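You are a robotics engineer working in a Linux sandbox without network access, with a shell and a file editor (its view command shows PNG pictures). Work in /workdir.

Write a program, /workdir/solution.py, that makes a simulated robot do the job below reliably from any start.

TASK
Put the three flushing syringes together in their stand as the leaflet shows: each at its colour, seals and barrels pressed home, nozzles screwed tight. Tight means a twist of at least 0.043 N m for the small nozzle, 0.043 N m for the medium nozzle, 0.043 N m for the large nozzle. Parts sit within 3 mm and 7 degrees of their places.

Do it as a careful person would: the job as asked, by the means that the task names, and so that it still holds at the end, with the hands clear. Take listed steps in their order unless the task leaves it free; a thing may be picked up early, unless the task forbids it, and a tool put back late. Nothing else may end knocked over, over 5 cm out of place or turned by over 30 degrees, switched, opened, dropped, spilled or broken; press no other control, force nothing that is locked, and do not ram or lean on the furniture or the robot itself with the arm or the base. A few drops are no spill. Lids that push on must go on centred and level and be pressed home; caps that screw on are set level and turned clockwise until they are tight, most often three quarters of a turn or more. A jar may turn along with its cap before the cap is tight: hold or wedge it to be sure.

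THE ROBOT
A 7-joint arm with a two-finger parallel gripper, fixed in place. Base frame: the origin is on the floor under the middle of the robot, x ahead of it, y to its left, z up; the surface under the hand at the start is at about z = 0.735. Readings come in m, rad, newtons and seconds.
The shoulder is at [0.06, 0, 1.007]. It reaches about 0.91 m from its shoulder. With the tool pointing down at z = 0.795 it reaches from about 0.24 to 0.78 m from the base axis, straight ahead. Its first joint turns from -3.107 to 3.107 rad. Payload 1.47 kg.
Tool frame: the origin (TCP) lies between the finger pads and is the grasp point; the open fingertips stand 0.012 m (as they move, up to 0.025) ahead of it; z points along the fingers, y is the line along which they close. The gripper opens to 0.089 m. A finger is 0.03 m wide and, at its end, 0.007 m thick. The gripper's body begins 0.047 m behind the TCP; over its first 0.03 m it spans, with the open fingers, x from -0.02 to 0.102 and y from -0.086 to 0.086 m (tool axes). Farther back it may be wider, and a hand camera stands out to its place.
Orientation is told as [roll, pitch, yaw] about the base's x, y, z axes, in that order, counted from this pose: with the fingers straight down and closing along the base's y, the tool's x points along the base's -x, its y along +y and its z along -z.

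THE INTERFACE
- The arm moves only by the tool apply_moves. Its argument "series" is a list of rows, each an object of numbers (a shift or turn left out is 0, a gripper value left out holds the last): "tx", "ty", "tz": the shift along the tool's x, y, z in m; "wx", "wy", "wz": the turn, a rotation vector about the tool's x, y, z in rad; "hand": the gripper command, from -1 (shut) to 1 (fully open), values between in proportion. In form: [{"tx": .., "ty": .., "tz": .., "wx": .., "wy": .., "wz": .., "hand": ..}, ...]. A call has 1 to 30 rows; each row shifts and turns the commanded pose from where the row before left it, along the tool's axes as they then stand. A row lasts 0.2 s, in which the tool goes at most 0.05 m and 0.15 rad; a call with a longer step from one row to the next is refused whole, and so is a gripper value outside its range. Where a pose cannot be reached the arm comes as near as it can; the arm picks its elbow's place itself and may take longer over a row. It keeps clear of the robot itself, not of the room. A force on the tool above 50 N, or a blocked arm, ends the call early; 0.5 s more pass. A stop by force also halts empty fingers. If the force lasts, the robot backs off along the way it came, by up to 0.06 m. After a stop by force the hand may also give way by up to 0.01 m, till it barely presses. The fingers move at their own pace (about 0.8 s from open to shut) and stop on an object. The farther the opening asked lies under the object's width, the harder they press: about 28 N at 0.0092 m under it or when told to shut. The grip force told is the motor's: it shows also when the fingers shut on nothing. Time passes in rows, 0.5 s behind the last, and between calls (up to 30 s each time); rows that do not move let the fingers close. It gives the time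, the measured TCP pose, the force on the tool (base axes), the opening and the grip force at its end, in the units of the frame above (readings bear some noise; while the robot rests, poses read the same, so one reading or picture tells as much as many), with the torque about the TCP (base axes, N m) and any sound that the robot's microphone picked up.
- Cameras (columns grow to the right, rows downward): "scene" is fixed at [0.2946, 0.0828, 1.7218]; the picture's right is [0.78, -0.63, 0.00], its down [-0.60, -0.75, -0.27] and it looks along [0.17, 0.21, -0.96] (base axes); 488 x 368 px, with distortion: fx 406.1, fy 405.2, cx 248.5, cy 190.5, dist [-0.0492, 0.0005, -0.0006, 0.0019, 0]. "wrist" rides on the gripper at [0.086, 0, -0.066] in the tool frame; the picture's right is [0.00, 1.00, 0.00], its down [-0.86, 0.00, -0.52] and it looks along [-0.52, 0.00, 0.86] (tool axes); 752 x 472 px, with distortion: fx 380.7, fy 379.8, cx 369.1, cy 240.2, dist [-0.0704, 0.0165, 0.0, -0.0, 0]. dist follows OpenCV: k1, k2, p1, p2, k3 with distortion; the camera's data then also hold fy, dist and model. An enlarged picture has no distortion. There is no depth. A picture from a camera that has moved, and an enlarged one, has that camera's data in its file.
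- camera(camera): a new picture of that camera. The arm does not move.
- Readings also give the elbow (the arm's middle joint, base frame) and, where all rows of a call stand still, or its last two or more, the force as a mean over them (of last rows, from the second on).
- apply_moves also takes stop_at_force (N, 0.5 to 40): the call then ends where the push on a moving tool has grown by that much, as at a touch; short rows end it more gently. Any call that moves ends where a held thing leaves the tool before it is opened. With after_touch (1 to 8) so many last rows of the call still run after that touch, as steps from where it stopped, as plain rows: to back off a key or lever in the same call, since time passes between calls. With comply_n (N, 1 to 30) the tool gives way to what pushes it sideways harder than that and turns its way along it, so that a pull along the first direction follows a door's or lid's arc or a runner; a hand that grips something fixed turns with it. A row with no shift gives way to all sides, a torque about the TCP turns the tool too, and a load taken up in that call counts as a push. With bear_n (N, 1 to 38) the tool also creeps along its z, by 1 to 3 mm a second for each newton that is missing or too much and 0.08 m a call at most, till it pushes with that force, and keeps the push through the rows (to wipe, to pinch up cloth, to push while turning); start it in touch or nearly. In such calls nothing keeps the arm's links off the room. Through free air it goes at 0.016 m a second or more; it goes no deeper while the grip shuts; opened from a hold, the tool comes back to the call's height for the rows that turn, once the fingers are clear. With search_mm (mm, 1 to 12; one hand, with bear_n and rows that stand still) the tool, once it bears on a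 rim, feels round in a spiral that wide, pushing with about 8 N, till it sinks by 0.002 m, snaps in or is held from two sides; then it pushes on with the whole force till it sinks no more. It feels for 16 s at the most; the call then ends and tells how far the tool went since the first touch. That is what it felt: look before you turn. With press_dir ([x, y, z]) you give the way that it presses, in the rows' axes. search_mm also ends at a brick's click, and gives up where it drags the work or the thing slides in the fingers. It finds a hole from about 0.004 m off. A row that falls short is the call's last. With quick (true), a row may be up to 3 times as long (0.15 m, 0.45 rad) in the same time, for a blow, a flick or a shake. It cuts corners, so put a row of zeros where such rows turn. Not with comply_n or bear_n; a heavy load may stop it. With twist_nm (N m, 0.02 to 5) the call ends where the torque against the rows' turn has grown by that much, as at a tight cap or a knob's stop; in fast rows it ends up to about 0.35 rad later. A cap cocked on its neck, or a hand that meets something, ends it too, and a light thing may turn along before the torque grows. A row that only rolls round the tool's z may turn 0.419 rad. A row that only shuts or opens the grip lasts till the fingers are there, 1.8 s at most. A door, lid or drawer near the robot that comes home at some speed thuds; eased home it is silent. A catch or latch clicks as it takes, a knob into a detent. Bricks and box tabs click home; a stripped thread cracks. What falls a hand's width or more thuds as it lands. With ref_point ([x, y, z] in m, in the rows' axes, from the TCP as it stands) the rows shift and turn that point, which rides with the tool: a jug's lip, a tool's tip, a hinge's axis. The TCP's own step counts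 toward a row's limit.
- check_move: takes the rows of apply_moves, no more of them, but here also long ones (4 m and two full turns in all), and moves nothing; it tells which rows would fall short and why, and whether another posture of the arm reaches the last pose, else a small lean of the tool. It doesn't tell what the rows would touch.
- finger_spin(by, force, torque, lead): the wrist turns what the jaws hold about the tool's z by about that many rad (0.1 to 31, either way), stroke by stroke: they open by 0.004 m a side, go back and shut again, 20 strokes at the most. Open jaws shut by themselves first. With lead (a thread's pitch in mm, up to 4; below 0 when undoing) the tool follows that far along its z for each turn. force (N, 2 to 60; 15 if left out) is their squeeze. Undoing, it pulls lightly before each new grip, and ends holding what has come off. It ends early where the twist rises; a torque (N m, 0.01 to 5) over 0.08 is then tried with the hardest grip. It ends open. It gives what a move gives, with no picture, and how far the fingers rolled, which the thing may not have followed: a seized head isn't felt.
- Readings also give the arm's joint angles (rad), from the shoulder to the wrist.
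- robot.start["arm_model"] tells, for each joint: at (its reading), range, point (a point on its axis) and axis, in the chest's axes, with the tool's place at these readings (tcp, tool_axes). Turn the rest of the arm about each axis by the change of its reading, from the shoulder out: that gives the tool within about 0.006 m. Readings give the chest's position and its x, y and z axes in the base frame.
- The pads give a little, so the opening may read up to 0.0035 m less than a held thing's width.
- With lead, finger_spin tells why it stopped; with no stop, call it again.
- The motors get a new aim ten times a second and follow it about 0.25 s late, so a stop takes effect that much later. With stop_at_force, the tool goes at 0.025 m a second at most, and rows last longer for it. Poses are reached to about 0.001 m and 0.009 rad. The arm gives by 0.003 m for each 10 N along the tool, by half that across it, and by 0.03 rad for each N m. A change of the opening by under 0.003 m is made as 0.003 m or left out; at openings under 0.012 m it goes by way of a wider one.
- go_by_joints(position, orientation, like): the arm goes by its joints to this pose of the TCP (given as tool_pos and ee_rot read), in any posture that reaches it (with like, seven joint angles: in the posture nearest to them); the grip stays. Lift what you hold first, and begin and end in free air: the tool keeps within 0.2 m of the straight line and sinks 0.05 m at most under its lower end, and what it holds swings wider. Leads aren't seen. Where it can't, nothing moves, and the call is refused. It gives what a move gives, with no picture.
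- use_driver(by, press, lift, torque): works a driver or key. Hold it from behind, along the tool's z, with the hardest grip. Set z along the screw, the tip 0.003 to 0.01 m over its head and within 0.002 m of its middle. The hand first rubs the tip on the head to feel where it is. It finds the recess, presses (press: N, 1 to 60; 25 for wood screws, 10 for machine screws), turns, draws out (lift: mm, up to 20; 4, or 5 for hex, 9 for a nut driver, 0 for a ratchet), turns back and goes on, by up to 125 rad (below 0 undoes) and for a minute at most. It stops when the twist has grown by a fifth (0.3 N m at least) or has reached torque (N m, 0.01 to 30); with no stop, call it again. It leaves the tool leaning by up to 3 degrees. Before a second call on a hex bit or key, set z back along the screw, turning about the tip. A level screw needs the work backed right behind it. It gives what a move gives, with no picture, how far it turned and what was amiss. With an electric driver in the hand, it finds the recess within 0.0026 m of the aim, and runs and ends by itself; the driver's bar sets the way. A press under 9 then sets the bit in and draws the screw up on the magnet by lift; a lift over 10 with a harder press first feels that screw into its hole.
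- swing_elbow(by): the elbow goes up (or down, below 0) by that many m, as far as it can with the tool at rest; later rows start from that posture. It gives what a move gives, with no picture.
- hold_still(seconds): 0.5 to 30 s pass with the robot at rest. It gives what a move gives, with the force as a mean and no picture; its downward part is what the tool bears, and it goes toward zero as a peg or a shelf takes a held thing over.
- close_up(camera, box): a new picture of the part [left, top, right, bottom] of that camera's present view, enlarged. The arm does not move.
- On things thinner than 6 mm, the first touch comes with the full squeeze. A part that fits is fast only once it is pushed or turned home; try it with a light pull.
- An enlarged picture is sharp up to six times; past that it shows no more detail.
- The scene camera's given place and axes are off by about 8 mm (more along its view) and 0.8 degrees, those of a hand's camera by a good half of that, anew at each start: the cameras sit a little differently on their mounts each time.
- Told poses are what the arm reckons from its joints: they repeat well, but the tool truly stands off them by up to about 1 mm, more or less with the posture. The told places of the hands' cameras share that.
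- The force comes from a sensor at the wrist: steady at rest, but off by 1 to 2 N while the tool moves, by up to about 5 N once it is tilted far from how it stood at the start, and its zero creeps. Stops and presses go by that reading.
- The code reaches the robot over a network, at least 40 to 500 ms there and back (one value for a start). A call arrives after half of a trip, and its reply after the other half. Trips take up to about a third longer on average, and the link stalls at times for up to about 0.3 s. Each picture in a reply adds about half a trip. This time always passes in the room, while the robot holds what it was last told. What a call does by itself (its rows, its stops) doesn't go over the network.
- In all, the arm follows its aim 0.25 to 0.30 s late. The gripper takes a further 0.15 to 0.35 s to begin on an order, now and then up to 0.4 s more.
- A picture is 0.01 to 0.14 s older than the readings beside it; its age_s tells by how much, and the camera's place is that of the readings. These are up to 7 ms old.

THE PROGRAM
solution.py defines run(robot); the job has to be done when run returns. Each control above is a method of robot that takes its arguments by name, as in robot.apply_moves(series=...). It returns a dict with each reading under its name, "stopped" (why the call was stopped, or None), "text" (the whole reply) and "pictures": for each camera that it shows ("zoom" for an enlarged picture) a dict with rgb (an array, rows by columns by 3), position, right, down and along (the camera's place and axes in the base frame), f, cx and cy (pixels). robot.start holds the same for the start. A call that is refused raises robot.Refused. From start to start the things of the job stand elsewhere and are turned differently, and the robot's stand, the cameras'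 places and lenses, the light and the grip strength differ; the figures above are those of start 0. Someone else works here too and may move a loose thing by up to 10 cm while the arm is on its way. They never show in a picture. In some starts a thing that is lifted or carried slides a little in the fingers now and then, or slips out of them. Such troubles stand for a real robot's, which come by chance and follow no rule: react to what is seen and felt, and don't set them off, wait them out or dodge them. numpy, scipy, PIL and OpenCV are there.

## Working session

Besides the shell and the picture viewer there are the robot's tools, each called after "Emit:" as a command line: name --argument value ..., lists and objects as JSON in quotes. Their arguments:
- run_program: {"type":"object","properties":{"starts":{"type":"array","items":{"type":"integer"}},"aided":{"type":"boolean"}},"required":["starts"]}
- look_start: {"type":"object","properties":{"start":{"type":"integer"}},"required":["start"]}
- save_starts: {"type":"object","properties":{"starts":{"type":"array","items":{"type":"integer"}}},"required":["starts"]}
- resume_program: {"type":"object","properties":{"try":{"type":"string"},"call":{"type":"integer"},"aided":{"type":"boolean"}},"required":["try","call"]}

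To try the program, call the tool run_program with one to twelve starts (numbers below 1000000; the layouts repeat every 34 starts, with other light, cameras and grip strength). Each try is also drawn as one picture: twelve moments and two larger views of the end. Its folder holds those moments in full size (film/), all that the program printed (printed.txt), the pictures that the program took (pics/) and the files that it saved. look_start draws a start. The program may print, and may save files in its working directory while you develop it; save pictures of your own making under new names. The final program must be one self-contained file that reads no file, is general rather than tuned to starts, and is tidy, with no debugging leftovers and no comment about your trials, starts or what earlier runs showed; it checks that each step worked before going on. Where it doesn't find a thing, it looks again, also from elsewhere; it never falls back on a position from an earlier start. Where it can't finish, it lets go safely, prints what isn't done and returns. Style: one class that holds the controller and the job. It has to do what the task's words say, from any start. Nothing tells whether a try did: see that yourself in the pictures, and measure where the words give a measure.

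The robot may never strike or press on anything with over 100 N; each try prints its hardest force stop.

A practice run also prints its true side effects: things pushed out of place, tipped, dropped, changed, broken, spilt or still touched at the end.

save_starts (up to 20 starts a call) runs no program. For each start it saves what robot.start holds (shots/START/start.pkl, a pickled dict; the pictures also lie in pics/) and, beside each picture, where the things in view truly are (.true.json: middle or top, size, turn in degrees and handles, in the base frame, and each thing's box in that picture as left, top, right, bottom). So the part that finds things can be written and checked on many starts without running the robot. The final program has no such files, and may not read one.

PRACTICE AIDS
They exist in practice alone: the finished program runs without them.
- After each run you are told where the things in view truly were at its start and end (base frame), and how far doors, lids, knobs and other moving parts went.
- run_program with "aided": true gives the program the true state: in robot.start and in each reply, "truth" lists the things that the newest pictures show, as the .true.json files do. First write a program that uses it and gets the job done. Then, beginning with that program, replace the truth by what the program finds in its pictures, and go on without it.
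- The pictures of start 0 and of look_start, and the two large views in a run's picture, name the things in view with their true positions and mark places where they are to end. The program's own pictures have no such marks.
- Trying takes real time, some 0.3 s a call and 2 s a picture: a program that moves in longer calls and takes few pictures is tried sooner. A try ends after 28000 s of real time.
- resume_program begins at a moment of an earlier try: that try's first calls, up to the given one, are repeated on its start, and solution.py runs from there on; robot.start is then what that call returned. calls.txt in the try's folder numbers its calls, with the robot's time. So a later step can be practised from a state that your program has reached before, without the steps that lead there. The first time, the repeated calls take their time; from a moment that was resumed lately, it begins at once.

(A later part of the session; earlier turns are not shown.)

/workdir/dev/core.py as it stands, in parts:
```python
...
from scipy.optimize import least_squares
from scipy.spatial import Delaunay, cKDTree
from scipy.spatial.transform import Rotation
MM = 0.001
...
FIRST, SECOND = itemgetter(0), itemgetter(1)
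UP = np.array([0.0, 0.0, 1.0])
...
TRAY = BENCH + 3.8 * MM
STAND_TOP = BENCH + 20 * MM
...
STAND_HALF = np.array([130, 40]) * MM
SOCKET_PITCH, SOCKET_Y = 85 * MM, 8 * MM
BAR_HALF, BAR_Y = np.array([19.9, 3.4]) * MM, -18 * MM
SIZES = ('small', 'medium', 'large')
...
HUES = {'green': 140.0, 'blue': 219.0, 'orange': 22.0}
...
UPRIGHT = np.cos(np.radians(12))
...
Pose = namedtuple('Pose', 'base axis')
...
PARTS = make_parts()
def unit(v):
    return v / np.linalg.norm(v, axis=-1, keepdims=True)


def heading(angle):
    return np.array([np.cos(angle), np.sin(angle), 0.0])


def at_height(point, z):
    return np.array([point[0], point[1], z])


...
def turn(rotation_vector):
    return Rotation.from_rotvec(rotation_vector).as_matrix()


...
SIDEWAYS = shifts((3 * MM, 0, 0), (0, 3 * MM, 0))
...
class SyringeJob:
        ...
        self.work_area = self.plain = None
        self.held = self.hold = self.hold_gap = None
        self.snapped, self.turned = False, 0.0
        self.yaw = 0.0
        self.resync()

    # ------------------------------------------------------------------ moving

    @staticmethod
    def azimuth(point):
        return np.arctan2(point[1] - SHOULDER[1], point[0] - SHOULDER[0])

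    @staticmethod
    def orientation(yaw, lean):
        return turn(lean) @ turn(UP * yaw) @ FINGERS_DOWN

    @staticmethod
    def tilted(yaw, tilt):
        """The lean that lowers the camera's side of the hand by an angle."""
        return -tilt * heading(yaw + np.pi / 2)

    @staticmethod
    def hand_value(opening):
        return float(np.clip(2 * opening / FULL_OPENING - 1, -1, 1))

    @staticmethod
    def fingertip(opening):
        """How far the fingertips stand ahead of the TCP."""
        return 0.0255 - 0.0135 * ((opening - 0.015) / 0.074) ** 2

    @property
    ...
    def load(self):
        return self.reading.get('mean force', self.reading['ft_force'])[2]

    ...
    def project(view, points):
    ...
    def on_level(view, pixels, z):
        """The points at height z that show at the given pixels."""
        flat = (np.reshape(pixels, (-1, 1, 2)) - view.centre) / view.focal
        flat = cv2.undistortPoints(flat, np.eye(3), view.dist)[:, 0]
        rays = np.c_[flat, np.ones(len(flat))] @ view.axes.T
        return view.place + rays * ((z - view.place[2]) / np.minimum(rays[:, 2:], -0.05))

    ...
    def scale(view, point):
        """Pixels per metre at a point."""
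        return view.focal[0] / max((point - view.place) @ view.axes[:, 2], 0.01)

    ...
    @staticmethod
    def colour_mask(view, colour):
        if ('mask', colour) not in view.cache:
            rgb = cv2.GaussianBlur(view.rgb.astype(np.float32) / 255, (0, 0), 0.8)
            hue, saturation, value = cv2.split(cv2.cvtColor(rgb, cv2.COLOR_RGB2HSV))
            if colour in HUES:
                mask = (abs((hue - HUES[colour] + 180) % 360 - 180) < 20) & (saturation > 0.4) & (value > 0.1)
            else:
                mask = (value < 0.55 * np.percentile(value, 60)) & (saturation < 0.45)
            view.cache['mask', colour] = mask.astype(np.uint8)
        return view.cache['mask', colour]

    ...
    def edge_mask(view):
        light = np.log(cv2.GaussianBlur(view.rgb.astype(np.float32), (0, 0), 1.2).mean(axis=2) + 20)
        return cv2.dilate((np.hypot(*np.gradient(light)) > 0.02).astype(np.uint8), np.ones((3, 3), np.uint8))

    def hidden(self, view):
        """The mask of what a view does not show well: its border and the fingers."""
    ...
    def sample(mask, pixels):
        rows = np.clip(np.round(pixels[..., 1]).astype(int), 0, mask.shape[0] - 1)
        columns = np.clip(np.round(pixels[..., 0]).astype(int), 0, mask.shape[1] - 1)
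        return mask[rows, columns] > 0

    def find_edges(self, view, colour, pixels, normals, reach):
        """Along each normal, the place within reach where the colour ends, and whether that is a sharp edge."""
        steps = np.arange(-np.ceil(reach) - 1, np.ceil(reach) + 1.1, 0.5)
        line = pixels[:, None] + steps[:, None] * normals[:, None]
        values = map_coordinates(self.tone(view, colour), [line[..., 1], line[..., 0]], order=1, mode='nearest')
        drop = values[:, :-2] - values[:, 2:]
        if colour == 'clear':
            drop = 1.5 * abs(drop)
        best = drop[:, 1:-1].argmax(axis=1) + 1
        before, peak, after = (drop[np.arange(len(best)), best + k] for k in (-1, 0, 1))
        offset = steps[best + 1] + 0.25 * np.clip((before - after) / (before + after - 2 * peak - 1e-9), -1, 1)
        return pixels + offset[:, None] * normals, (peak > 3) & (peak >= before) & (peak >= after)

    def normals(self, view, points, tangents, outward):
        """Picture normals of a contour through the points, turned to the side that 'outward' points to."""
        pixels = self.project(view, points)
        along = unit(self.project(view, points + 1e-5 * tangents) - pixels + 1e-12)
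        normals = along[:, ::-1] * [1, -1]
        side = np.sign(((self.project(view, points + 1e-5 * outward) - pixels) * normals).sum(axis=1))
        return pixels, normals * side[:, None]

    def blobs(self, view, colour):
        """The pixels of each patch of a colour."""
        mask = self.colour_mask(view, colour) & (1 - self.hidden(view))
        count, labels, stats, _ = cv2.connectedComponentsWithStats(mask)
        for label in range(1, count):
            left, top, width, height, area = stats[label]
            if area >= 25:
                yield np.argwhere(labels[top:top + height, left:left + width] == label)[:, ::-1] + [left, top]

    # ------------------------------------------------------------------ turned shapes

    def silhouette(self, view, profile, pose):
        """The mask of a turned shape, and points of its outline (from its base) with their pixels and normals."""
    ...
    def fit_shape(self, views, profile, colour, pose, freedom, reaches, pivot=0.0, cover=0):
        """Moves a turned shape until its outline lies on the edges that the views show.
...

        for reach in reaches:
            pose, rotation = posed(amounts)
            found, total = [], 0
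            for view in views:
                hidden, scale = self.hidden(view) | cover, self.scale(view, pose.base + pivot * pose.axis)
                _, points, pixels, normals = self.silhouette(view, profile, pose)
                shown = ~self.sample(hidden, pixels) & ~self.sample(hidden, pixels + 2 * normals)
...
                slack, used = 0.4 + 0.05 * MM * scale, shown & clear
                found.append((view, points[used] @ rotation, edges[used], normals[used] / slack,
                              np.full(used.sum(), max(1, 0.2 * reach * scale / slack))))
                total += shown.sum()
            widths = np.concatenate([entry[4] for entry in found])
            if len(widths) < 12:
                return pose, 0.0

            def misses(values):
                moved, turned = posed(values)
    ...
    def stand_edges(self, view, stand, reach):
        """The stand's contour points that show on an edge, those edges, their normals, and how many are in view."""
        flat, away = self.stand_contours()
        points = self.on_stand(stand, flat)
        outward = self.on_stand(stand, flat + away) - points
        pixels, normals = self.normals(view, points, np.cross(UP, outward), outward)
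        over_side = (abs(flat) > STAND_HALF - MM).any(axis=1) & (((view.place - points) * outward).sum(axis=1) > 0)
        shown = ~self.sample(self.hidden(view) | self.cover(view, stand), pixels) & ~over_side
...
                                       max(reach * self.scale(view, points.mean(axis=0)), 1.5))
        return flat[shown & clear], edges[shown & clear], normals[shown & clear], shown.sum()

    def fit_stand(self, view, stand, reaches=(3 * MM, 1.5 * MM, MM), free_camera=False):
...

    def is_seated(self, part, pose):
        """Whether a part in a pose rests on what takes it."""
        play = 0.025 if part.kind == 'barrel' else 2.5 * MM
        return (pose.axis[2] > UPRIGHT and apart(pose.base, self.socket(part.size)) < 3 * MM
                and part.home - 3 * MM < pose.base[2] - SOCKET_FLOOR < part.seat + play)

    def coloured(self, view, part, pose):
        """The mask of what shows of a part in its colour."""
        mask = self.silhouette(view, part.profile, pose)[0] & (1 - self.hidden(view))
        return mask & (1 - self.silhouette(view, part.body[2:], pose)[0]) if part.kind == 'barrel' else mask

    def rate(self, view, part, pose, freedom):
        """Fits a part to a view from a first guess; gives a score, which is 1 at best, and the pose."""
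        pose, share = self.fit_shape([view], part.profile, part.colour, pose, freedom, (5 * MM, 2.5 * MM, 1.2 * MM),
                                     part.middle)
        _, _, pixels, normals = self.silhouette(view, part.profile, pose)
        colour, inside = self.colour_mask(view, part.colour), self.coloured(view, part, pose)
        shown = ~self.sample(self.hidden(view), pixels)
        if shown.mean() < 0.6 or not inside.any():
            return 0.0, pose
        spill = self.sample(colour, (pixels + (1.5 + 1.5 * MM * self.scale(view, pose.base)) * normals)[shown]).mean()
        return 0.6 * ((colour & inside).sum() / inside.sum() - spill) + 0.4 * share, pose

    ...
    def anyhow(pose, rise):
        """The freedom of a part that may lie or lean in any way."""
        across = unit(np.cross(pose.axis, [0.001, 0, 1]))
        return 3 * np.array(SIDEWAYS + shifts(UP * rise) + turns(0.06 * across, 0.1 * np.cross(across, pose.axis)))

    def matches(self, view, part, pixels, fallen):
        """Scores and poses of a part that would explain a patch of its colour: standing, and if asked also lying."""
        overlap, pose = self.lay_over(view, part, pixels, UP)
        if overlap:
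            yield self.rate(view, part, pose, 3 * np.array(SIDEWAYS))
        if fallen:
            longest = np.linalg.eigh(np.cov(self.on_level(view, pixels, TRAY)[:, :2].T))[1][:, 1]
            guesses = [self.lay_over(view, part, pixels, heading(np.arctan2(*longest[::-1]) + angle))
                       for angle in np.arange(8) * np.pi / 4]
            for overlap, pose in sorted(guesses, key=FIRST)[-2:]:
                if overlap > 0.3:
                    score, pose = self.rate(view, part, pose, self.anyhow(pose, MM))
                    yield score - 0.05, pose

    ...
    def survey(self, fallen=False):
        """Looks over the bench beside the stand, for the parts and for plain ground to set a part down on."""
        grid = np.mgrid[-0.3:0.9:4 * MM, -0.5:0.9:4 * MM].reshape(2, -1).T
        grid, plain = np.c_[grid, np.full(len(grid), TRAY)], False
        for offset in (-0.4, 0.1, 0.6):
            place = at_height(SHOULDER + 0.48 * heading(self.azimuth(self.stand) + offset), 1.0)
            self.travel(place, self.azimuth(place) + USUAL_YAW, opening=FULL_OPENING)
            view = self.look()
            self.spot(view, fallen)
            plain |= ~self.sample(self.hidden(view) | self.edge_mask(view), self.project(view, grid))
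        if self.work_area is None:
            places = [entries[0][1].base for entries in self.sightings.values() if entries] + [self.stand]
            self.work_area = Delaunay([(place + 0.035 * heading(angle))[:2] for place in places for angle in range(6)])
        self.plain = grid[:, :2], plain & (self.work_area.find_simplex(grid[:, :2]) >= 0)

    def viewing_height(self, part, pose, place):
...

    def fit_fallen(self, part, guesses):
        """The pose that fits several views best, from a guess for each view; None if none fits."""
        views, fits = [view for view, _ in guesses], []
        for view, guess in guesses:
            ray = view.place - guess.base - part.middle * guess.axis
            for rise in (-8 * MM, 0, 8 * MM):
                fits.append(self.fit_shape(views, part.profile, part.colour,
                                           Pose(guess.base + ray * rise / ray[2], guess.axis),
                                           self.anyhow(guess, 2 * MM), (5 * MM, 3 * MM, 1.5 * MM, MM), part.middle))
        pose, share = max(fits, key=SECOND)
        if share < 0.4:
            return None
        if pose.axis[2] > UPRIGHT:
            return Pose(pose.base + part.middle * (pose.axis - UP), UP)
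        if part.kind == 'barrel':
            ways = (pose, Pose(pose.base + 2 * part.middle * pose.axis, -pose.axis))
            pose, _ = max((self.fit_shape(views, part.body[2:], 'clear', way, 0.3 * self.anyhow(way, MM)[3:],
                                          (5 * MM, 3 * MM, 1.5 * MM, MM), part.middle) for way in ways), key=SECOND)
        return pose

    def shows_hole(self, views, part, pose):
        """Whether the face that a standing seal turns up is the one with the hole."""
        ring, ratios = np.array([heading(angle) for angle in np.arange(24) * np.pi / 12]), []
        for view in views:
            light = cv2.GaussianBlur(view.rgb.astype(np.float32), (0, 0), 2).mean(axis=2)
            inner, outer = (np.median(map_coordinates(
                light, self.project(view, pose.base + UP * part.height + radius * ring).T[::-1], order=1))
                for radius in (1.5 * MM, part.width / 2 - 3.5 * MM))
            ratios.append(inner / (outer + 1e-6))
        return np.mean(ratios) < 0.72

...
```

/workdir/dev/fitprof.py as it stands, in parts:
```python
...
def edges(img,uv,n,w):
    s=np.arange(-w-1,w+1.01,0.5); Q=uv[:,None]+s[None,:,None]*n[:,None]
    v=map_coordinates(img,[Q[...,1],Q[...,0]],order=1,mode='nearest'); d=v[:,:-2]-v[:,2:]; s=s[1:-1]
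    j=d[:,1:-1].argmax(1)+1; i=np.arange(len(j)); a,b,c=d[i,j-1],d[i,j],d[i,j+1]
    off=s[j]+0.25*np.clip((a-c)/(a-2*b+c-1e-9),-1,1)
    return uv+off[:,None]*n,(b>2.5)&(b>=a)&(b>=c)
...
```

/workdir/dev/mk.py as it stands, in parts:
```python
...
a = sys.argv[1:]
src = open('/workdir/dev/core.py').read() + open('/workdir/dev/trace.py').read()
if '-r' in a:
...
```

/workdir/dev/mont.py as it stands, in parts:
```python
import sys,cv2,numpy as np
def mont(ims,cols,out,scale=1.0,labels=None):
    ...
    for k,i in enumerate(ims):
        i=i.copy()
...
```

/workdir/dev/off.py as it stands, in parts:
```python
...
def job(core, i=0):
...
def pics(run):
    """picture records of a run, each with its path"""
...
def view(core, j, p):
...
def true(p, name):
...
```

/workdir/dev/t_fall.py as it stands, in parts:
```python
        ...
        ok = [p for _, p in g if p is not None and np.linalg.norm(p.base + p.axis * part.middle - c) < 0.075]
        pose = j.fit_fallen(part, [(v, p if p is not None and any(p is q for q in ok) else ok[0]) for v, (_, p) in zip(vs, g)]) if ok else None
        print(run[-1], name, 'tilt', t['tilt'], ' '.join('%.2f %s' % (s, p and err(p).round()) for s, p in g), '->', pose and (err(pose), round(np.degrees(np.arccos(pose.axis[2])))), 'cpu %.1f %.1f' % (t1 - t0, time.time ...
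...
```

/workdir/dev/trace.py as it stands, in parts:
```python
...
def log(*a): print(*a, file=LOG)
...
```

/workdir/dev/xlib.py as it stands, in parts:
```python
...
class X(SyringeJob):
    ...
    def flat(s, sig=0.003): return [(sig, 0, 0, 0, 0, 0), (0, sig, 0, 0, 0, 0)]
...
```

View /tmp/m.png

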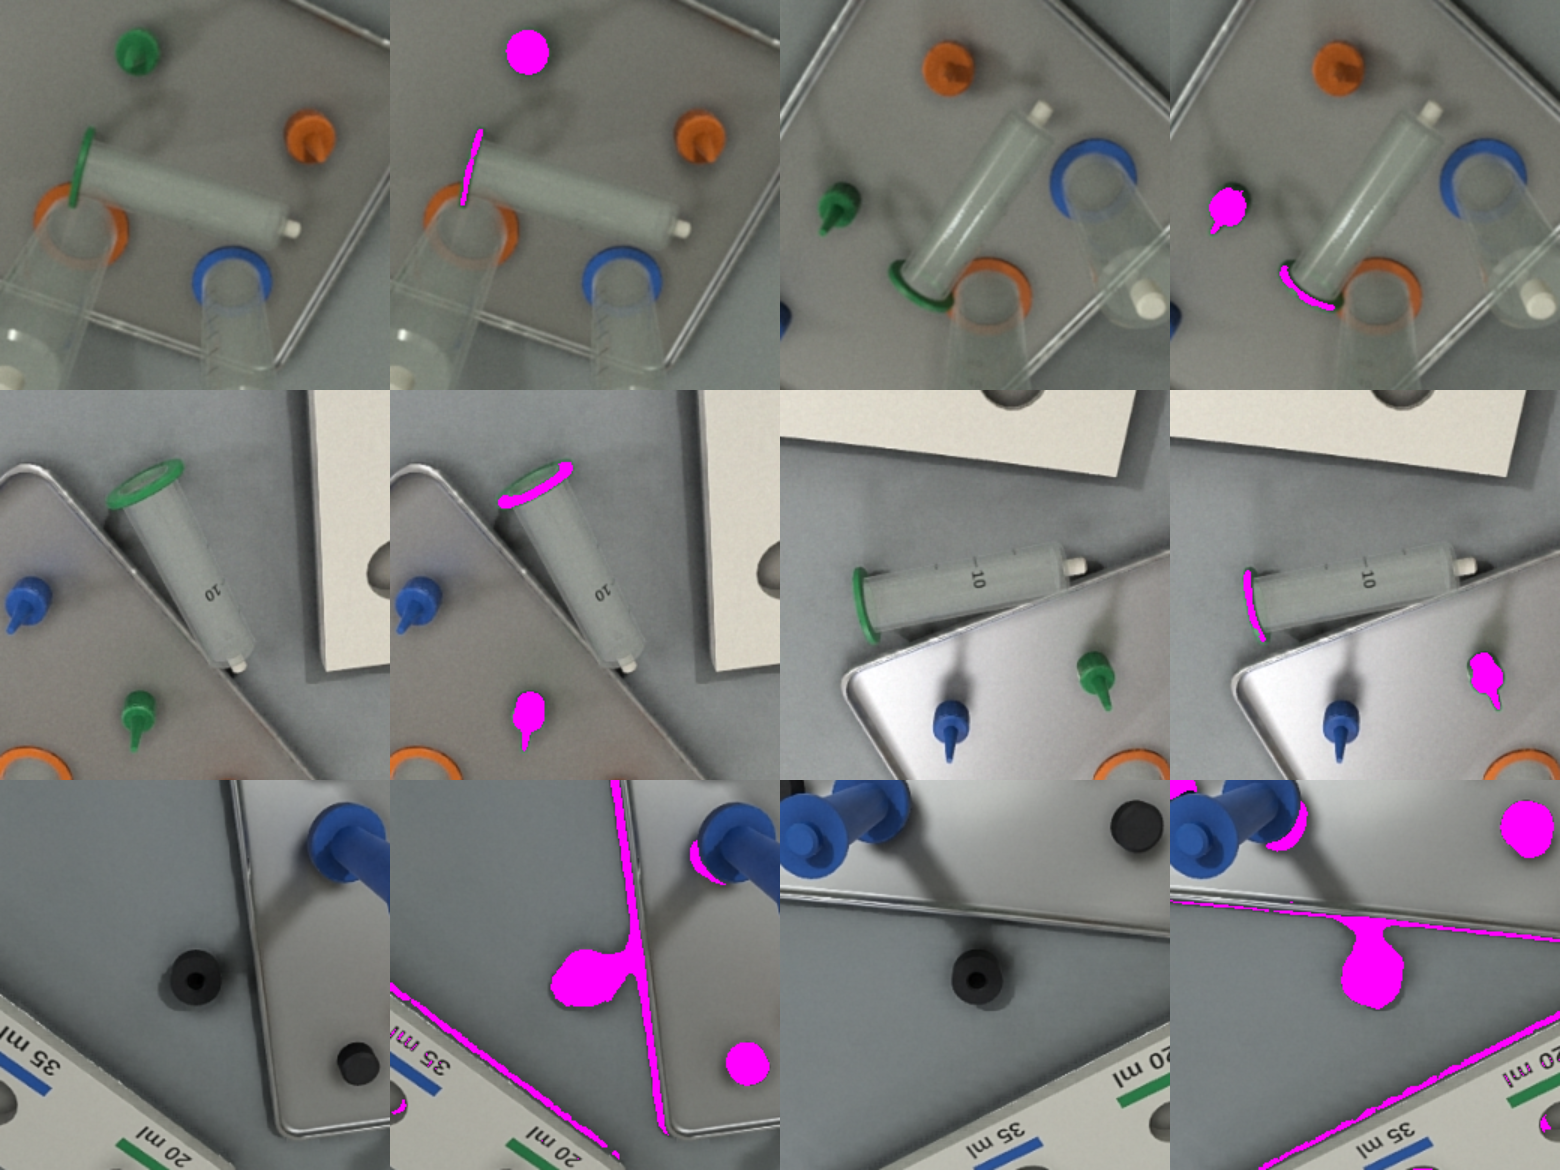

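```bash
cd /workdir/dev && cat > t_blk.py <<'EOF'
import off, core, glob, os, cv2, numpy as np, sys
from core import *
np.set_printoptions(precision=2, suppress=True, linewidth=200)
for r in sorted(glob.glob('/workdir/runs/02[0234]*')):
    run = os.path.basename(r); L = off.pics(run); j = off.job(core); R = []; H = []
    for p in L:
        if p['tag'] != 'survey' and not (p['tag'].startswith(('locate', 'lying')) and 'seal' in p['tag']) or p['cam'] == 'scene': continue
        v = off.view(core, j, p)
        val = cv2.GaussianBlur(v.rgb.astype(np.float32), (0, 0), 0.8).max(axis=2); ref = np.percentile(val, 60)
        for size in SIZES:
            t = off.true(p, size + ' seal'); part = PARTS['seal', size]
            if not t or t['centre'][2] > 0.75: continue
            pose = Pose(np.array(t['centre']) - UP * 0.0064, UP)
            if p['cam'] == 'zoom' and not p['tag'].endswith(part.name): continue
            pose, q = j.fit_shape([v], part.profile, 'black', pose, 3 * np.array(SIDEWAYS), (5 * MM, 2.5 * MM, 1.2 * MM))
            if q < 0.7: continue
            if p['cam'] == 'zoom':
                ring = np.array([heading(a) for a in np.arange(24) * np.pi / 12]); light = cv2.GaussianBlur(v.rgb.astype(np.float32), (0, 0), 2).mean(axis=2)
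                a, b = (np.median(map_coordinates(light, j.project(v, pose.base + UP * part.height + radius * ring).T[::-1], order=1)) for radius in (1.5 * MM, part.width / 2 - 3.5 * MM)); H.append(a / b); continue
            m = cv2.erode(j.silhouette(v, part.profile, pose)[0], np.ones((3, 3), np.uint8)) > 0
            if m.sum() > 30: R.append([np.median(val[m]) / ref, np.percentile(val[m], 90) / ref, ref])
    if R: R = np.array(R); print(run, len(R), 'median', R[:, 0].min().round(2), R[:, 0].max().round(2), 'p90', np.median(R[:, 1]).round(2), R[:, 1].max().round(2), 'ref', R[:, 2].min().round(), R[:, 2].max().round(), 'hole', np.array(H))
EOF
python3 t_blk.py
```

```text
020_start1 9 median 0.17 0.47 p90 0.35 0.51 ref 121.0 139.0 hole [1.   0.94]
020_start2 16 median 0.27 0.32 p90 0.34 0.35 ref 134.0 162.0 hole [1.01 1.01 1.   1.   1.   1.01]
020_start3 16 median 0.27 0.36 p90 0.32 0.37 ref 129.0 139.0 hole [1.   1.01 1.01 1.01 1.   1.03]
020_start4 12 median 0.17 0.34 p90 0.33 0.36 ref 139.0 152.0 hole [1.01 0.95]
022_start5 12 median 0.25 0.32 p90 0.31 0.33 ref 123.0 140.0 hole [1.   1.   1.01 1.01 0.99 1.01]
022_start6 6 median 0.29 0.32 p90 0.35 0.37 ref 145.0 160.0 hole []
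022_start7 10 median 0.31 0.36 p90 0.36 0.39 ref 145.0 171.0 hole [1.   1.   0.98 1.   1.   1.  ]
022_start8 11 median 0.29 0.36 p90 0.34 0.38 ref 136.0 161.0 hole [1.01 1.   0.99 1.   0.98 1.01]
023_start10 12 median 0.27 0.35 p90 0.35 0.37 ref 125.0 133.0 hole [1.02 1.   1.   1.   0.99 1.  ]
023_start11 12 median 0.29 0.38 p90 0.36 0.4 ref 140.0 165.0 hole [0.99 1.03 1.   1.01 1.02 1.  ]
023_start12 12 median 0.29 0.37 p90 0.33 0.38 ref 125.0 141.0 hole [1.01 1.   1.   1.01 1.   1.  ]
023_start13 11 median 0.29 0.36 p90 0.35 0.39 ref 135.0 157.0 hole [1.01 1.   0.99 1.   1.   1.  ]
023_start14 10 median 0.31 0.36 p90 0.36 0.46 ref 128.0 146.0 hole [1.01 1.01 0.98 1.02 0.98 1.03]
023_start15 11 median 0.28 0.34 p90 0.33 0.34 ref 126.0 146.0 hole [1.02 1.   1.   1.01 0.98 1.01]
023_start6 6 median 0.29 0.33 p90 0.35 0.38 ref 145.0 160.0 hole []
023_start9 10 median 0.32 0.36 p90 0.36 0.38 ref 151.0 172.0 hole [1.01 0.99 0.99 1.02 0.97 1.02]
024_start1 11 median 0.29 0.41 p90 0.34 0.44 ref 120.0 148.0 hole []
024_start2 44 median 0.22 0.47 p90 0.35 0.83 ref 121.0 161.0 hole []
024_start3 15 median 0.24 0.5 p90 0.33 1.08 ref 117.0 136.0 hole [0.97 1.   0.2  0.34]
024_start4 47 median 0.18 0.6 p90 0.36 0.73 ref 109.0 156.0 hole []
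024_start5 15 median 0.25 0.34 p90 0.31 0.35 ref 127.0 140.0 hole [1.01 1.   1.   1.01]
024_start7 43 median 0.26 0.62 p90 0.4 0.72 ref 123.0 188.0 hole []
```

```bash
cd /workdir/dev && cat > ed.py <<'EOF'
"""tiny edit helper: from ed import *; rep(...); save()"""
P = '/workdir/dev/core.py'
S = [open(P).read()]
def rep(a, b, n=1):
    assert S[0].count(a) == n, (S[0].count(a), a)
    S[0] = S[0].replace(a, b)
def fn(name, new):
    """replaces a whole method (with its decorator)"""
    import re
    m = re.search(r'(    @\w+\n)?    def %s\(.*?\n(?=\n    (@|def |# ---)|\n\ndef )' % name, S[0], re.S)
    S[0] = S[0][:m.start()] + new.lstrip('\n') + S[0][m.end():]
def save():
    compile(S[0], 'core', 'exec'); open(P, 'w').write(S[0])
EOF
python3 - <<'EOF'
from ed import *
fn('colour_mask', '''
    @staticmethod
    def colour_masks(view, colour):
        """The masks of what may have a colour, and of what surely has it."""
        if ('masks', colour) not in view.cache:
            rgb = cv2.GaussianBlur(view.rgb.astype(np.float32) / 255, (0, 0), 0.8)
            hue, saturation, value = cv2.split(cv2.cvtColor(rgb, cv2.COLOR_RGB2HSV))
            if colour in HUES:
                off = abs((hue - HUES[colour] + 180) % 360 - 180)
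                masks = [(off < most) & (saturation > least) & (value > 0.1) for most, least in ((28, 0.28), (20, 0.4))]
            else:
                masks = [(value < most * np.percentile(value, 60)) & (saturation < 0.45) for most in (0.55, 0.42)]
            view.cache['masks', colour] = [mask.astype(np.uint8) for mask in masks]
        return view.cache['masks', colour]
''')
fn('blobs', '''
    def blobs(self, view, colour):
        """The pixels of each patch of a colour."""
        for mask in self.colour_masks(view, colour)[colour in HUES:]:
            count, labels, stats, _ = cv2.connectedComponentsWithStats(mask & (1 - self.hidden(view)))
            for label in range(1, count):
                left, top, width, height, area = stats[label]
                if area >= 25:
                    yield np.argwhere(labels[top:top + height, left:left + width] == label)[:, ::-1] + [left, top]
''')
rep("""        colour, inside = self.colour_mask(view, part.colour), self.coloured(view, part, pose)
""", """        (maybe, surely), inside = self.colour_masks(view, part.colour), self.coloured(view, part, pose)
""")
rep("spill = self.sample(colour, (", "spill = self.sample(surely, (")
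rep("((colour & inside).sum()", "((maybe & inside).sum()")
rep("return np.mean(ratios) < 0.72", "return np.mean(ratios) < 0.65")
rep("""and whether that is a sharp edge.\"\"\"""", """and how sharp that edge is.\"\"\"""")
rep("""normals, (peak > 3) & (peak >= before) & (peak >= after)""", """normals, peak * ((peak >= before) & (peak >= after))""")
rep("""                edges, clear = self.find_edges(view, colour, pixels, normals, max(reach * scale, 1.5))
                slack, used = 0.4 + 0.05 * MM * scale, shown & clear
""", """                edges, sharpness = self.find_edges(view, colour, pixels, normals, max(reach * scale, 1.5))
                slack, used = 0.4 + 0.05 * MM * scale, shown & (sharpness > 3)
""")
rep("""        edges, clear = self.find_edges(view, 'white', pixels, normals,
                                       max(reach * self.scale(view, points.mean(axis=0)), 1.5))
        return flat[shown & clear], edges[shown & clear], normals[shown & clear], shown.sum()
""", """        edges, sharpness = self.find_edges(view, 'white', pixels, normals,
                                           max(reach * self.scale(view, points.mean(axis=0)), 1.5))
        used = shown & (sharpness > 3)
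        return flat[used], edges[used], normals[used], shown.sum()
""")
save()
EOF
cat > t_bar.py <<'EOF'
import off, core, glob, os, cv2, numpy as np, sys, time, pickle
from core import *
np.set_printoptions(precision=2, suppress=True, linewidth=250)
byname = {q.name: q for q in PARTS.values()}
def strength(j, v, part, pose):
    _, _, px, n = j.silhouette(v, part.body[2:], pose)
    return np.clip(j.find_edges(v, 'clear', px, n, 1)[1] / 8, 0, 1).mean()
for run, name in (('024_start1', 'small barrel'), ('024_start2', 'small barrel'), ('024_start7', 'medium barrel')):
    L = off.pics(run); j = off.job(core); part = byname[name]
    for p in [p for p in L if p['tag'] == 'lying ' + name and p['cam'] == 'wrist'][:2]:
        v = off.view(core, j, p); t = off.true(p, name); c = np.array(t['centre'])
        for px in j.blobs(v, part.colour):
            ms = [m for m in j.matches(v, part, px, True) if m[1].axis[2] < 0.5]
            if not ms: continue
            s, q = max(ms, key=FIRST); a0 = np.arctan2(q.axis[1], q.axis[0]); mid = q.base + q.axis * part.middle
            res = []
            for sign in (0, np.pi):
                sc = [strength(j, v, part, Pose(mid - part.middle * ax, ax)) for ax in (heading(a0 + sign + d) * 0.9986 - UP * 0.052 for d in np.radians(np.arange(-21, 22, 2)))]
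                res.append('%.2f@%d (med %.2f)' % (max(sc), np.argmax(sc) * 2 - 21, np.median(sc)))
            print(run, name, len(px), '%.2f' % s, 'dist %.0f' % (1000 * np.linalg.norm(mid - c)), res)
EOF
python3 t_bar.py
```

```text
024_start1 small barrel 195 0.68 dist 49 ['0.34@1 (med 0.26)', '0.18@-17 (med 0.16)']
024_start1 small barrel 209 0.69 dist 51 ['0.42@-7 (med 0.29)', '0.27@-13 (med 0.15)']
024_start2 small barrel 389 0.87 dist 48 ['0.21@15 (med 0.15)', '0.59@-1 (med 0.25)']
024_start2 small barrel 544 0.86 dist 106 ['0.32@3 (med 0.21)', '0.22@-9 (med 0.18)']
024_start2 small barrel 209 0.64 dist 51 ['0.47@3 (med 0.28)', '0.20@11 (med 0.17)']
024_start2 small barrel 502 0.40 dist 69 ['0.24@1 (med 0.19)', '0.27@21 (med 0.21)']
024_start7 medium barrel 371 0.69 dist 55 ['0.47@5 (med 0.33)', '0.31@-13 (med 0.24)']
024_start7 medium barrel 476 0.83 dist 54 ['0.61@-1 (med 0.29)', '0.32@-21 (med 0.25)']
```

```bash
cd /workdir/dev && python3 - <<'EOF'
from ed import *
fn('fit_fallen', '''
    def fit_fallen(self, part, guesses):
        """The pose that fits several views best, from a guess for each view; None if none fits."""
        views, fits = [view for view, _ in guesses], []
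        for (view, guess), rise in product(guesses, (-8 * MM, 0, 8 * MM)):
            ray = view.place - guess.base - part.middle * guess.axis
            start = Pose(guess.base + ray * rise / ray[2], guess.axis)
            fits.append(self.fit_shape(views, part.profile, part.colour, start, self.anyhow(guess, 2 * MM),
                                       (5 * MM, 3 * MM, 1.5 * MM, MM), part.middle))
        pose, share = max(fits, key=SECOND)
        if pose.axis[2] > UPRIGHT:
            return Pose(pose.base + part.middle * (pose.axis - UP), UP) if share > 0.4 else None
        if part.kind == 'barrel':
            return self.trace_barrel(views, part, pose) if share > 0.25 else None
        return pose if share > 0.4 else None

    def trace_barrel(self, views, part, flange):
        """The pose of a lying barrel whose flange is known, from the faint edges of its clear body, or None."""
        def sharpness(pose):
            edges = [self.find_edges(view, 'clear', *self.silhouette(view, part.body[2:], pose)[2:], 1) for view in views]
            return np.mean([np.minimum(strength, 8).mean() for _, strength in edges])

        middle, direction = flange.base + part.middle * flange.axis, np.arctan2(flange.axis[1], flange.axis[0])
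        axes = [unit(heading(direction + way + angle) + UP * rise) for way, angle, rise
                in product((0, np.pi), np.arange(-0.21, 0.22, 0.035), np.arange(-0.26, 0.3, 0.07))]
        best, pose = max(((sharpness(pose), pose) for pose in (Pose(middle - part.middle * axis, axis) for axis in axes)),
                         key=FIRST)
        return pose if best > 2 else None
''')
rep("""    def is_seated(self, part, pose):""", '''    def is_bar(self, view, pixels):
        """Whether a patch is one of the stand's coloured bars."""
        flat = self.across_stand(self.on_level(view, pixels, STAND_TOP))
        flat[:, 0] -= SOCKET_PITCH * np.clip(np.round(flat[:, 0] / SOCKET_PITCH), -1, 1)
        return (abs(flat - [0, BAR_Y]) < BAR_HALF + 2 * MM).all(axis=1).mean() > 0.9

    def is_seated(self, part, pose):''')
fn('ground', '''
    def across_stand(self, points):
        """How far points lie along and across the stand from its middle."""
        return ((points - at_height(self.stand, 0)) @ turn(UP * self.stand[2]))[..., :2]

    def ground(self, point):
        """The height of what a thing at a point rests on."""
        return STAND_TOP if (abs(self.across_stand(point)) < STAND_HALF).all() else TRAY
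''')
rep("""        if fallen:
            longest = np.linalg.eigh(np.cov(self.on_level(view, pixels, TRAY)[:, :2].T))[1][:, 1]
""", """        points = self.on_level(view, pixels, TRAY + 0.01)[:, :2]
        if fallen and self.in_work_area(points.mean(axis=0), 0.13) and not self.is_bar(view, pixels):
            longest = np.linalg.eigh(np.cov(points.T))[1][:, 1]
""")
rep("""            self.work_area = Delaunay([(place + 0.035 * heading(angle))[:2] for place in places for angle in range(6)])
        self.plain = grid[:, :2], plain & (self.work_area.find_simplex(grid[:, :2]) >= 0)
""", """            self.work_area = ConvexHull([(place + MM * heading(angle))[:2] for place in places for angle in range(6)])
        self.plain = grid[:, :2], plain & self.in_work_area(grid[:, :2], 0.035)

    def in_work_area(self, points, margin):
        \"\"\"Whether level points lie, up to a margin, among the places where the stand and the parts first stood.\"\"\"
        return (points @ self.work_area.equations[:, :2].T + self.work_area.equations[:, 2]).max(axis=-1) < margin
""")
rep("Delaunay, cKDTree", "ConvexHull, cKDTree")
save()
EOF
cat >> off.py <<'EOF'
def area(core, j, L):
    P = {t['name']: t['centre'][:2] for p in L if p['tag'] == 'survey' for t in p['truth'] or [] if 'tray' not in t['name']}
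    j.work_area = core.ConvexHull(list(P.values()))
EOF
sed -i 's/L = off.pics(run); j = off.job(core)$/L = off.pics(run); j = off.job(core); off.area(core, j, L)/' t_fall.py; python3 t_fall.py 024 | sed 's/array//g' | grep -E 'barrel|seal'
```

```text
1 small barrel tilt 93 0.68 [ 2. -4. -6.] 0.69 [ 0. -5. -6.] -> (([ 1.4, -2.4,  0.2]), 93) cpu 3.2 0.7
2 small barrel tilt 93 0.87 [-85. -44.   4.] 0.64 [-3. -5. -6.] -> (([-1.1, -0.6, -0.5]), 93) cpu 3.5 0.7
3 medium seal tilt 180 0.85 [-1. -0.  6.] 0.79 [-0.  1.  3.] -> (([0.5, 0.2, 1.5]), 0) cpu 8.4 0.3
4 medium barrel tilt 0 0.89 [ 0.  2. -0.] 0.87 [-0.  2. -0.] -> (([-0.3,  2. ,  1.6]), 0) cpu 3.0 0.3
5 large seal tilt 0 0.97 [-1.  1.  4.] 0.97 [-0.  2.  4.] -> (([0.3, 1.5, 0.7]), 0) cpu 6.6 0.2
5 small barrel tilt 0 0.88 [-0.  1. -1.] 0.86 [-0.  1. -1.] -> (([-0.6,  1.4,  0.7]), 0) cpu 3.2 0.2
7 medium barrel tilt 93 0.69 [ 5. -4. -6.] 0.83 [ 1. -2. -3.] -> (([ 0.8, -1.2, -1.2]), 93) cpu 6.0 0.7
```

```bash
cd /workdir/dev && cat > t_plain.py <<'EOF'
import off, core, glob, os, cv2, numpy as np, sys, time
from core import *
from mont import mont
ims = []
for run in sys.argv[1:]:
    L = off.pics(run); j = off.job(core); off.area(core, j, L)
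    grid = np.mgrid[0.1:0.85:4 * MM, -0.05:0.7:4 * MM].reshape(2, -1).T; grid, plain = np.c_[grid, np.full(len(grid), TRAY)], False
    top = np.zeros((len(grid), 3), np.uint8)
    for p in [p for p in L if p['tag'] == 'survey'][:3]:
        v = off.view(core, j, p); px = j.project(v, grid)
        plain |= ~j.sample(j.hidden(v) | j.edge_mask(v), px); ok = ~j.sample(j.hidden(v), px); q = px[ok].round().astype(int); top[ok] = v.rgb[q[:, 1], q[:, 0]][:, ::-1]
    plain &= j.in_work_area(grid[:, :2], 0.035)
    top[plain] = top[plain] // 2 + np.array([0, 110, 110], np.uint8)
    ims.append(cv2.resize(top.reshape(188, 188, 3), None, fx=2.6, fy=2.6, interpolation=cv2.INTER_NEAREST))
mont(ims, 3, '/tmp/m2.png')
EOF
python3 t_plain.py 024_start1 024_start2 024_start3 023_start9 023_start12 023_start14
```

```text
(no output)
```

View /tmp/m2.png

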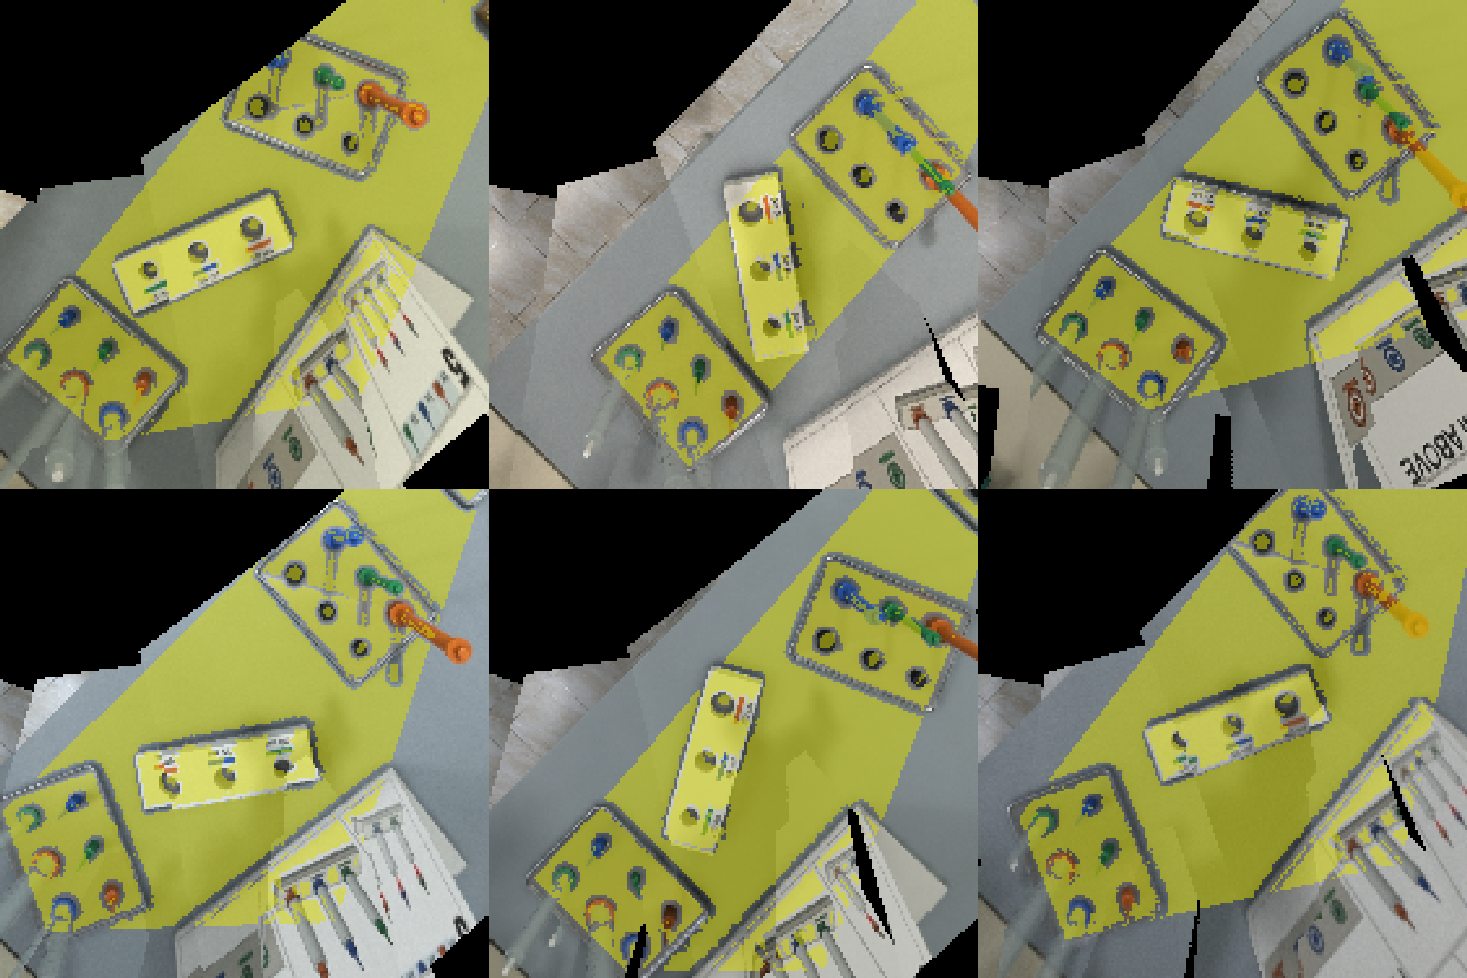

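```bash
cd /workdir/dev && sed -i "s/if 'tray' not in t\['name'\]}/if t['name'].split()[-1] in core.KINDS + ('stand',)}/" off.py && python3 - <<'EOF'
import off, glob, os, numpy as np, pickle
names = {}
for r in sorted(glob.glob('/workdir/runs/02[023]*')):
    L = pickle.load(open(r + '/log.pkl', 'rb'))['pics']; T = {}
    for p in L[:40]:
        for t in p['truth'] or []: T.setdefault(t['name'], t)
    pol = lambda c: 'R %.2f az %.2f' % (np.hypot(c[0] - .06, c[1]), np.arctan2(c[1], c[0] - .06))
    print(os.path.basename(r), 'stand', pol(T['syringe stand']['centre']), '|', ' | '.join('%s %s z%.2f %s yaw %d' % (n, pol(t['centre']), t['centre'][2], t['size'], t['yaw']) for n, t in T.items() if n.split()[-1] not in ('plunger', 'seal', 'barrel', 'nozzle', 'stand', 'tray'))[:230])
EOF
```

```text
020_start1 stand R 0.49 az 0.56 | leaflet R 0.78 az 0.66 z0.87 [0.42, 0.193, 0.265] yaw -35 | ram spindle R 0.72 az 1.50 z0.77 [0.024, 0.024, 0.056] yaw -45 | hand wheel R 0.64 az 1.64 z0.75 [0.05, 0.05, 0.018] yaw -45 | needle cup R 0.57 az 1.73 z0.75 [0.03, 0.03
020_start2 stand R 0.57 az 0.71 | leaflet R 0.93 az 0.75 z0.87 [0.42, 0.193, 0.265] yaw -56 | needle cup R 0.71 az 1.60 z0.75 [0.03, 0.03, 0.026] yaw -45 | hand wheel R 0.78 az 1.54 z0.75 [0.05, 0.05, 0.018] yaw -45 | ram spindle R 0.87 az 1.43 z0.77 [0.024, 0.024
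020_start3 stand R 0.53 az 0.78 | leaflet R 0.84 az 0.94 z0.87 [0.42, 0.193, 0.265] yaw -54 | needle cup R 0.75 az 1.74 z0.75 [0.03, 0.03, 0.026] yaw -45 | ram spindle R 0.90 az 1.56 z0.77 [0.024, 0.024, 0.056] yaw -45 | hand wheel R 0.82 az 1.67 z0.75 [0.05, 0.05
020_start4 stand R 0.55 az 0.79 | leaflet R 0.85 az 0.65 z0.87 [0.42, 0.193, 0.265] yaw -57 | needle cup R 0.71 az 1.70 z0.75 [0.03, 0.03, 0.026] yaw -45 | hand wheel R 0.78 az 1.63 z0.75 [0.05, 0.05, 0.018] yaw -45 | ram spindle R 0.86 az 1.51 z0.77 [0.024, 0.024
022_start5 stand R 0.61 az 0.66 | leaflet R 0.91 az 0.74 z0.87 [0.42, 0.193, 0.265] yaw -28 | needle cup R 0.71 az 1.60 z0.75 [0.03, 0.03, 0.026] yaw -45 | hand wheel R 0.78 az 1.54 z0.75 [0.05, 0.05, 0.018] yaw -45
022_start6 stand R 0.63 az 0.68 | leaflet R 0.90 az 0.59 z0.87 [0.42, 0.193, 0.265] yaw -44 | needle cup R 0.71 az 1.60 z0.75 [0.03, 0.03, 0.026] yaw -45 | hand wheel R 0.78 az 1.54 z0.75 [0.05, 0.05, 0.018] yaw -45
022_start7 stand R 0.45 az 0.65 | leaflet R 0.78 az 0.60 z0.87 [0.42, 0.193, 0.265] yaw -45 | needle cup R 0.64 az 1.71 z0.75 [0.03, 0.03, 0.026] yaw -45 | hand wheel R 0.71 az 1.63 z0.75 [0.05, 0.05, 0.018] yaw -45 | ram spindle R 0.79 az 1.51 z0.77 [0.024, 0.024
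022_start8 stand R 0.60 az 0.81 | leaflet R 0.80 az 0.71 z0.87 [0.42, 0.193, 0.265] yaw -51 | needle cup R 0.75 az 1.74 z0.75 [0.03, 0.03, 0.026] yaw -45 | hand wheel R 0.82 az 1.67 z0.75 [0.05, 0.05, 0.018] yaw -45 | punch block R 0.92 az 1.58 z0.75 [0.12, 0.045,
023_start10 stand R 0.60 az 0.62 | leaflet R 0.90 az 0.53 z0.87 [0.42, 0.193, 0.265] yaw -49 | needle cup R 0.67 az 1.55 z0.75 [0.03, 0.03, 0.026] yaw -45 | hand wheel R 0.74 az 1.49 z0.75 [0.05, 0.05, 0.018] yaw -45 | ram spindle R 0.84 az 1.38 z0.77 [0.024, 0.024
023_start11 stand R 0.44 az 0.87 | leaflet R 0.81 az 0.88 z0.87 [0.42, 0.193, 0.265] yaw -36 | needle cup R 0.73 az 1.80 z0.75 [0.03, 0.03, 0.026] yaw -45 | hand wheel R 0.78 az 1.72 z0.75 [0.05, 0.05, 0.018] yaw -45 | ram spindle R 0.86 az 1.60 z0.77 [0.024, 0.024
023_start12 stand R 0.53 az 0.58 | leaflet R 0.86 az 0.53 z0.87 [0.42, 0.193, 0.265] yaw -43 | needle cup R 0.64 az 1.60 z0.75 [0.03, 0.03, 0.026] yaw -45 | hand wheel R 0.71 az 1.53 z0.75 [0.05, 0.05, 0.018] yaw -45 | ram spindle R 0.80 az 1.42 z0.77 [0.024, 0.024
023_start13 stand R 0.45 az 0.68 | leaflet R 0.81 az 0.84 z0.87 [0.42, 0.193, 0.265] yaw -64 | needle cup R 0.64 az 1.71 z0.75 [0.03, 0.03, 0.026] yaw -45 | hand wheel R 0.71 az 1.63 z0.75 [0.05, 0.05, 0.018] yaw -45 | punch block R 0.81 az 1.54 z0.75 [0.12, 0.045,
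023_start14 stand R 0.52 az 0.72 | leaflet R 0.82 az 0.77 z0.87 [0.42, 0.193, 0.265] yaw -39 | needle cup R 0.64 az 1.71 z0.75 [0.03, 0.03, 0.026] yaw -45 | hand wheel R 0.71 az 1.63 z0.75 [0.05, 0.05, 0.018] yaw -45 | ram spindle R 0.79 az 1.51 z0.77 [0.024, 0.024
023_start15 stand R 0.48 az 0.65 | leaflet R 0.78 az 0.68 z0.87 [0.42, 0.193, 0.265] yaw -48 | needle cup R 0.60 az 1.66 z0.75 [0.03, 0.03, 0.026] yaw -45 | hand wheel R 0.67 az 1.58 z0.75 [0.05, 0.05, 0.018] yaw -45 | ram spindle R 0.76 az 1.46 z0.77 [0.024, 0.024
023_start6 stand R 0.63 az 0.68 | leaflet R 0.90 az 0.59 z0.87 [0.42, 0.193, 0.265] yaw -44 | needle cup R 0.71 az 1.60 z0.75 [0.03, 0.03, 0.026] yaw -45 | hand wheel R 0.78 az 1.54 z0.75 [0.05, 0.05, 0.018] yaw -45
023_start9 stand R 0.54 az 0.57 | leaflet R 0.80 az 0.58 z0.87 [0.42, 0.193, 0.265] yaw -52 | needle cup R 0.60 az 1.66 z0.75 [0.03, 0.03, 0.026] yaw -45 | hand wheel R 0.67 az 1.58 z0.75 [0.05, 0.05, 0.018] yaw -45 | punch block R 0.78 az 1.49 z0.75 [0.12, 0.045,
```

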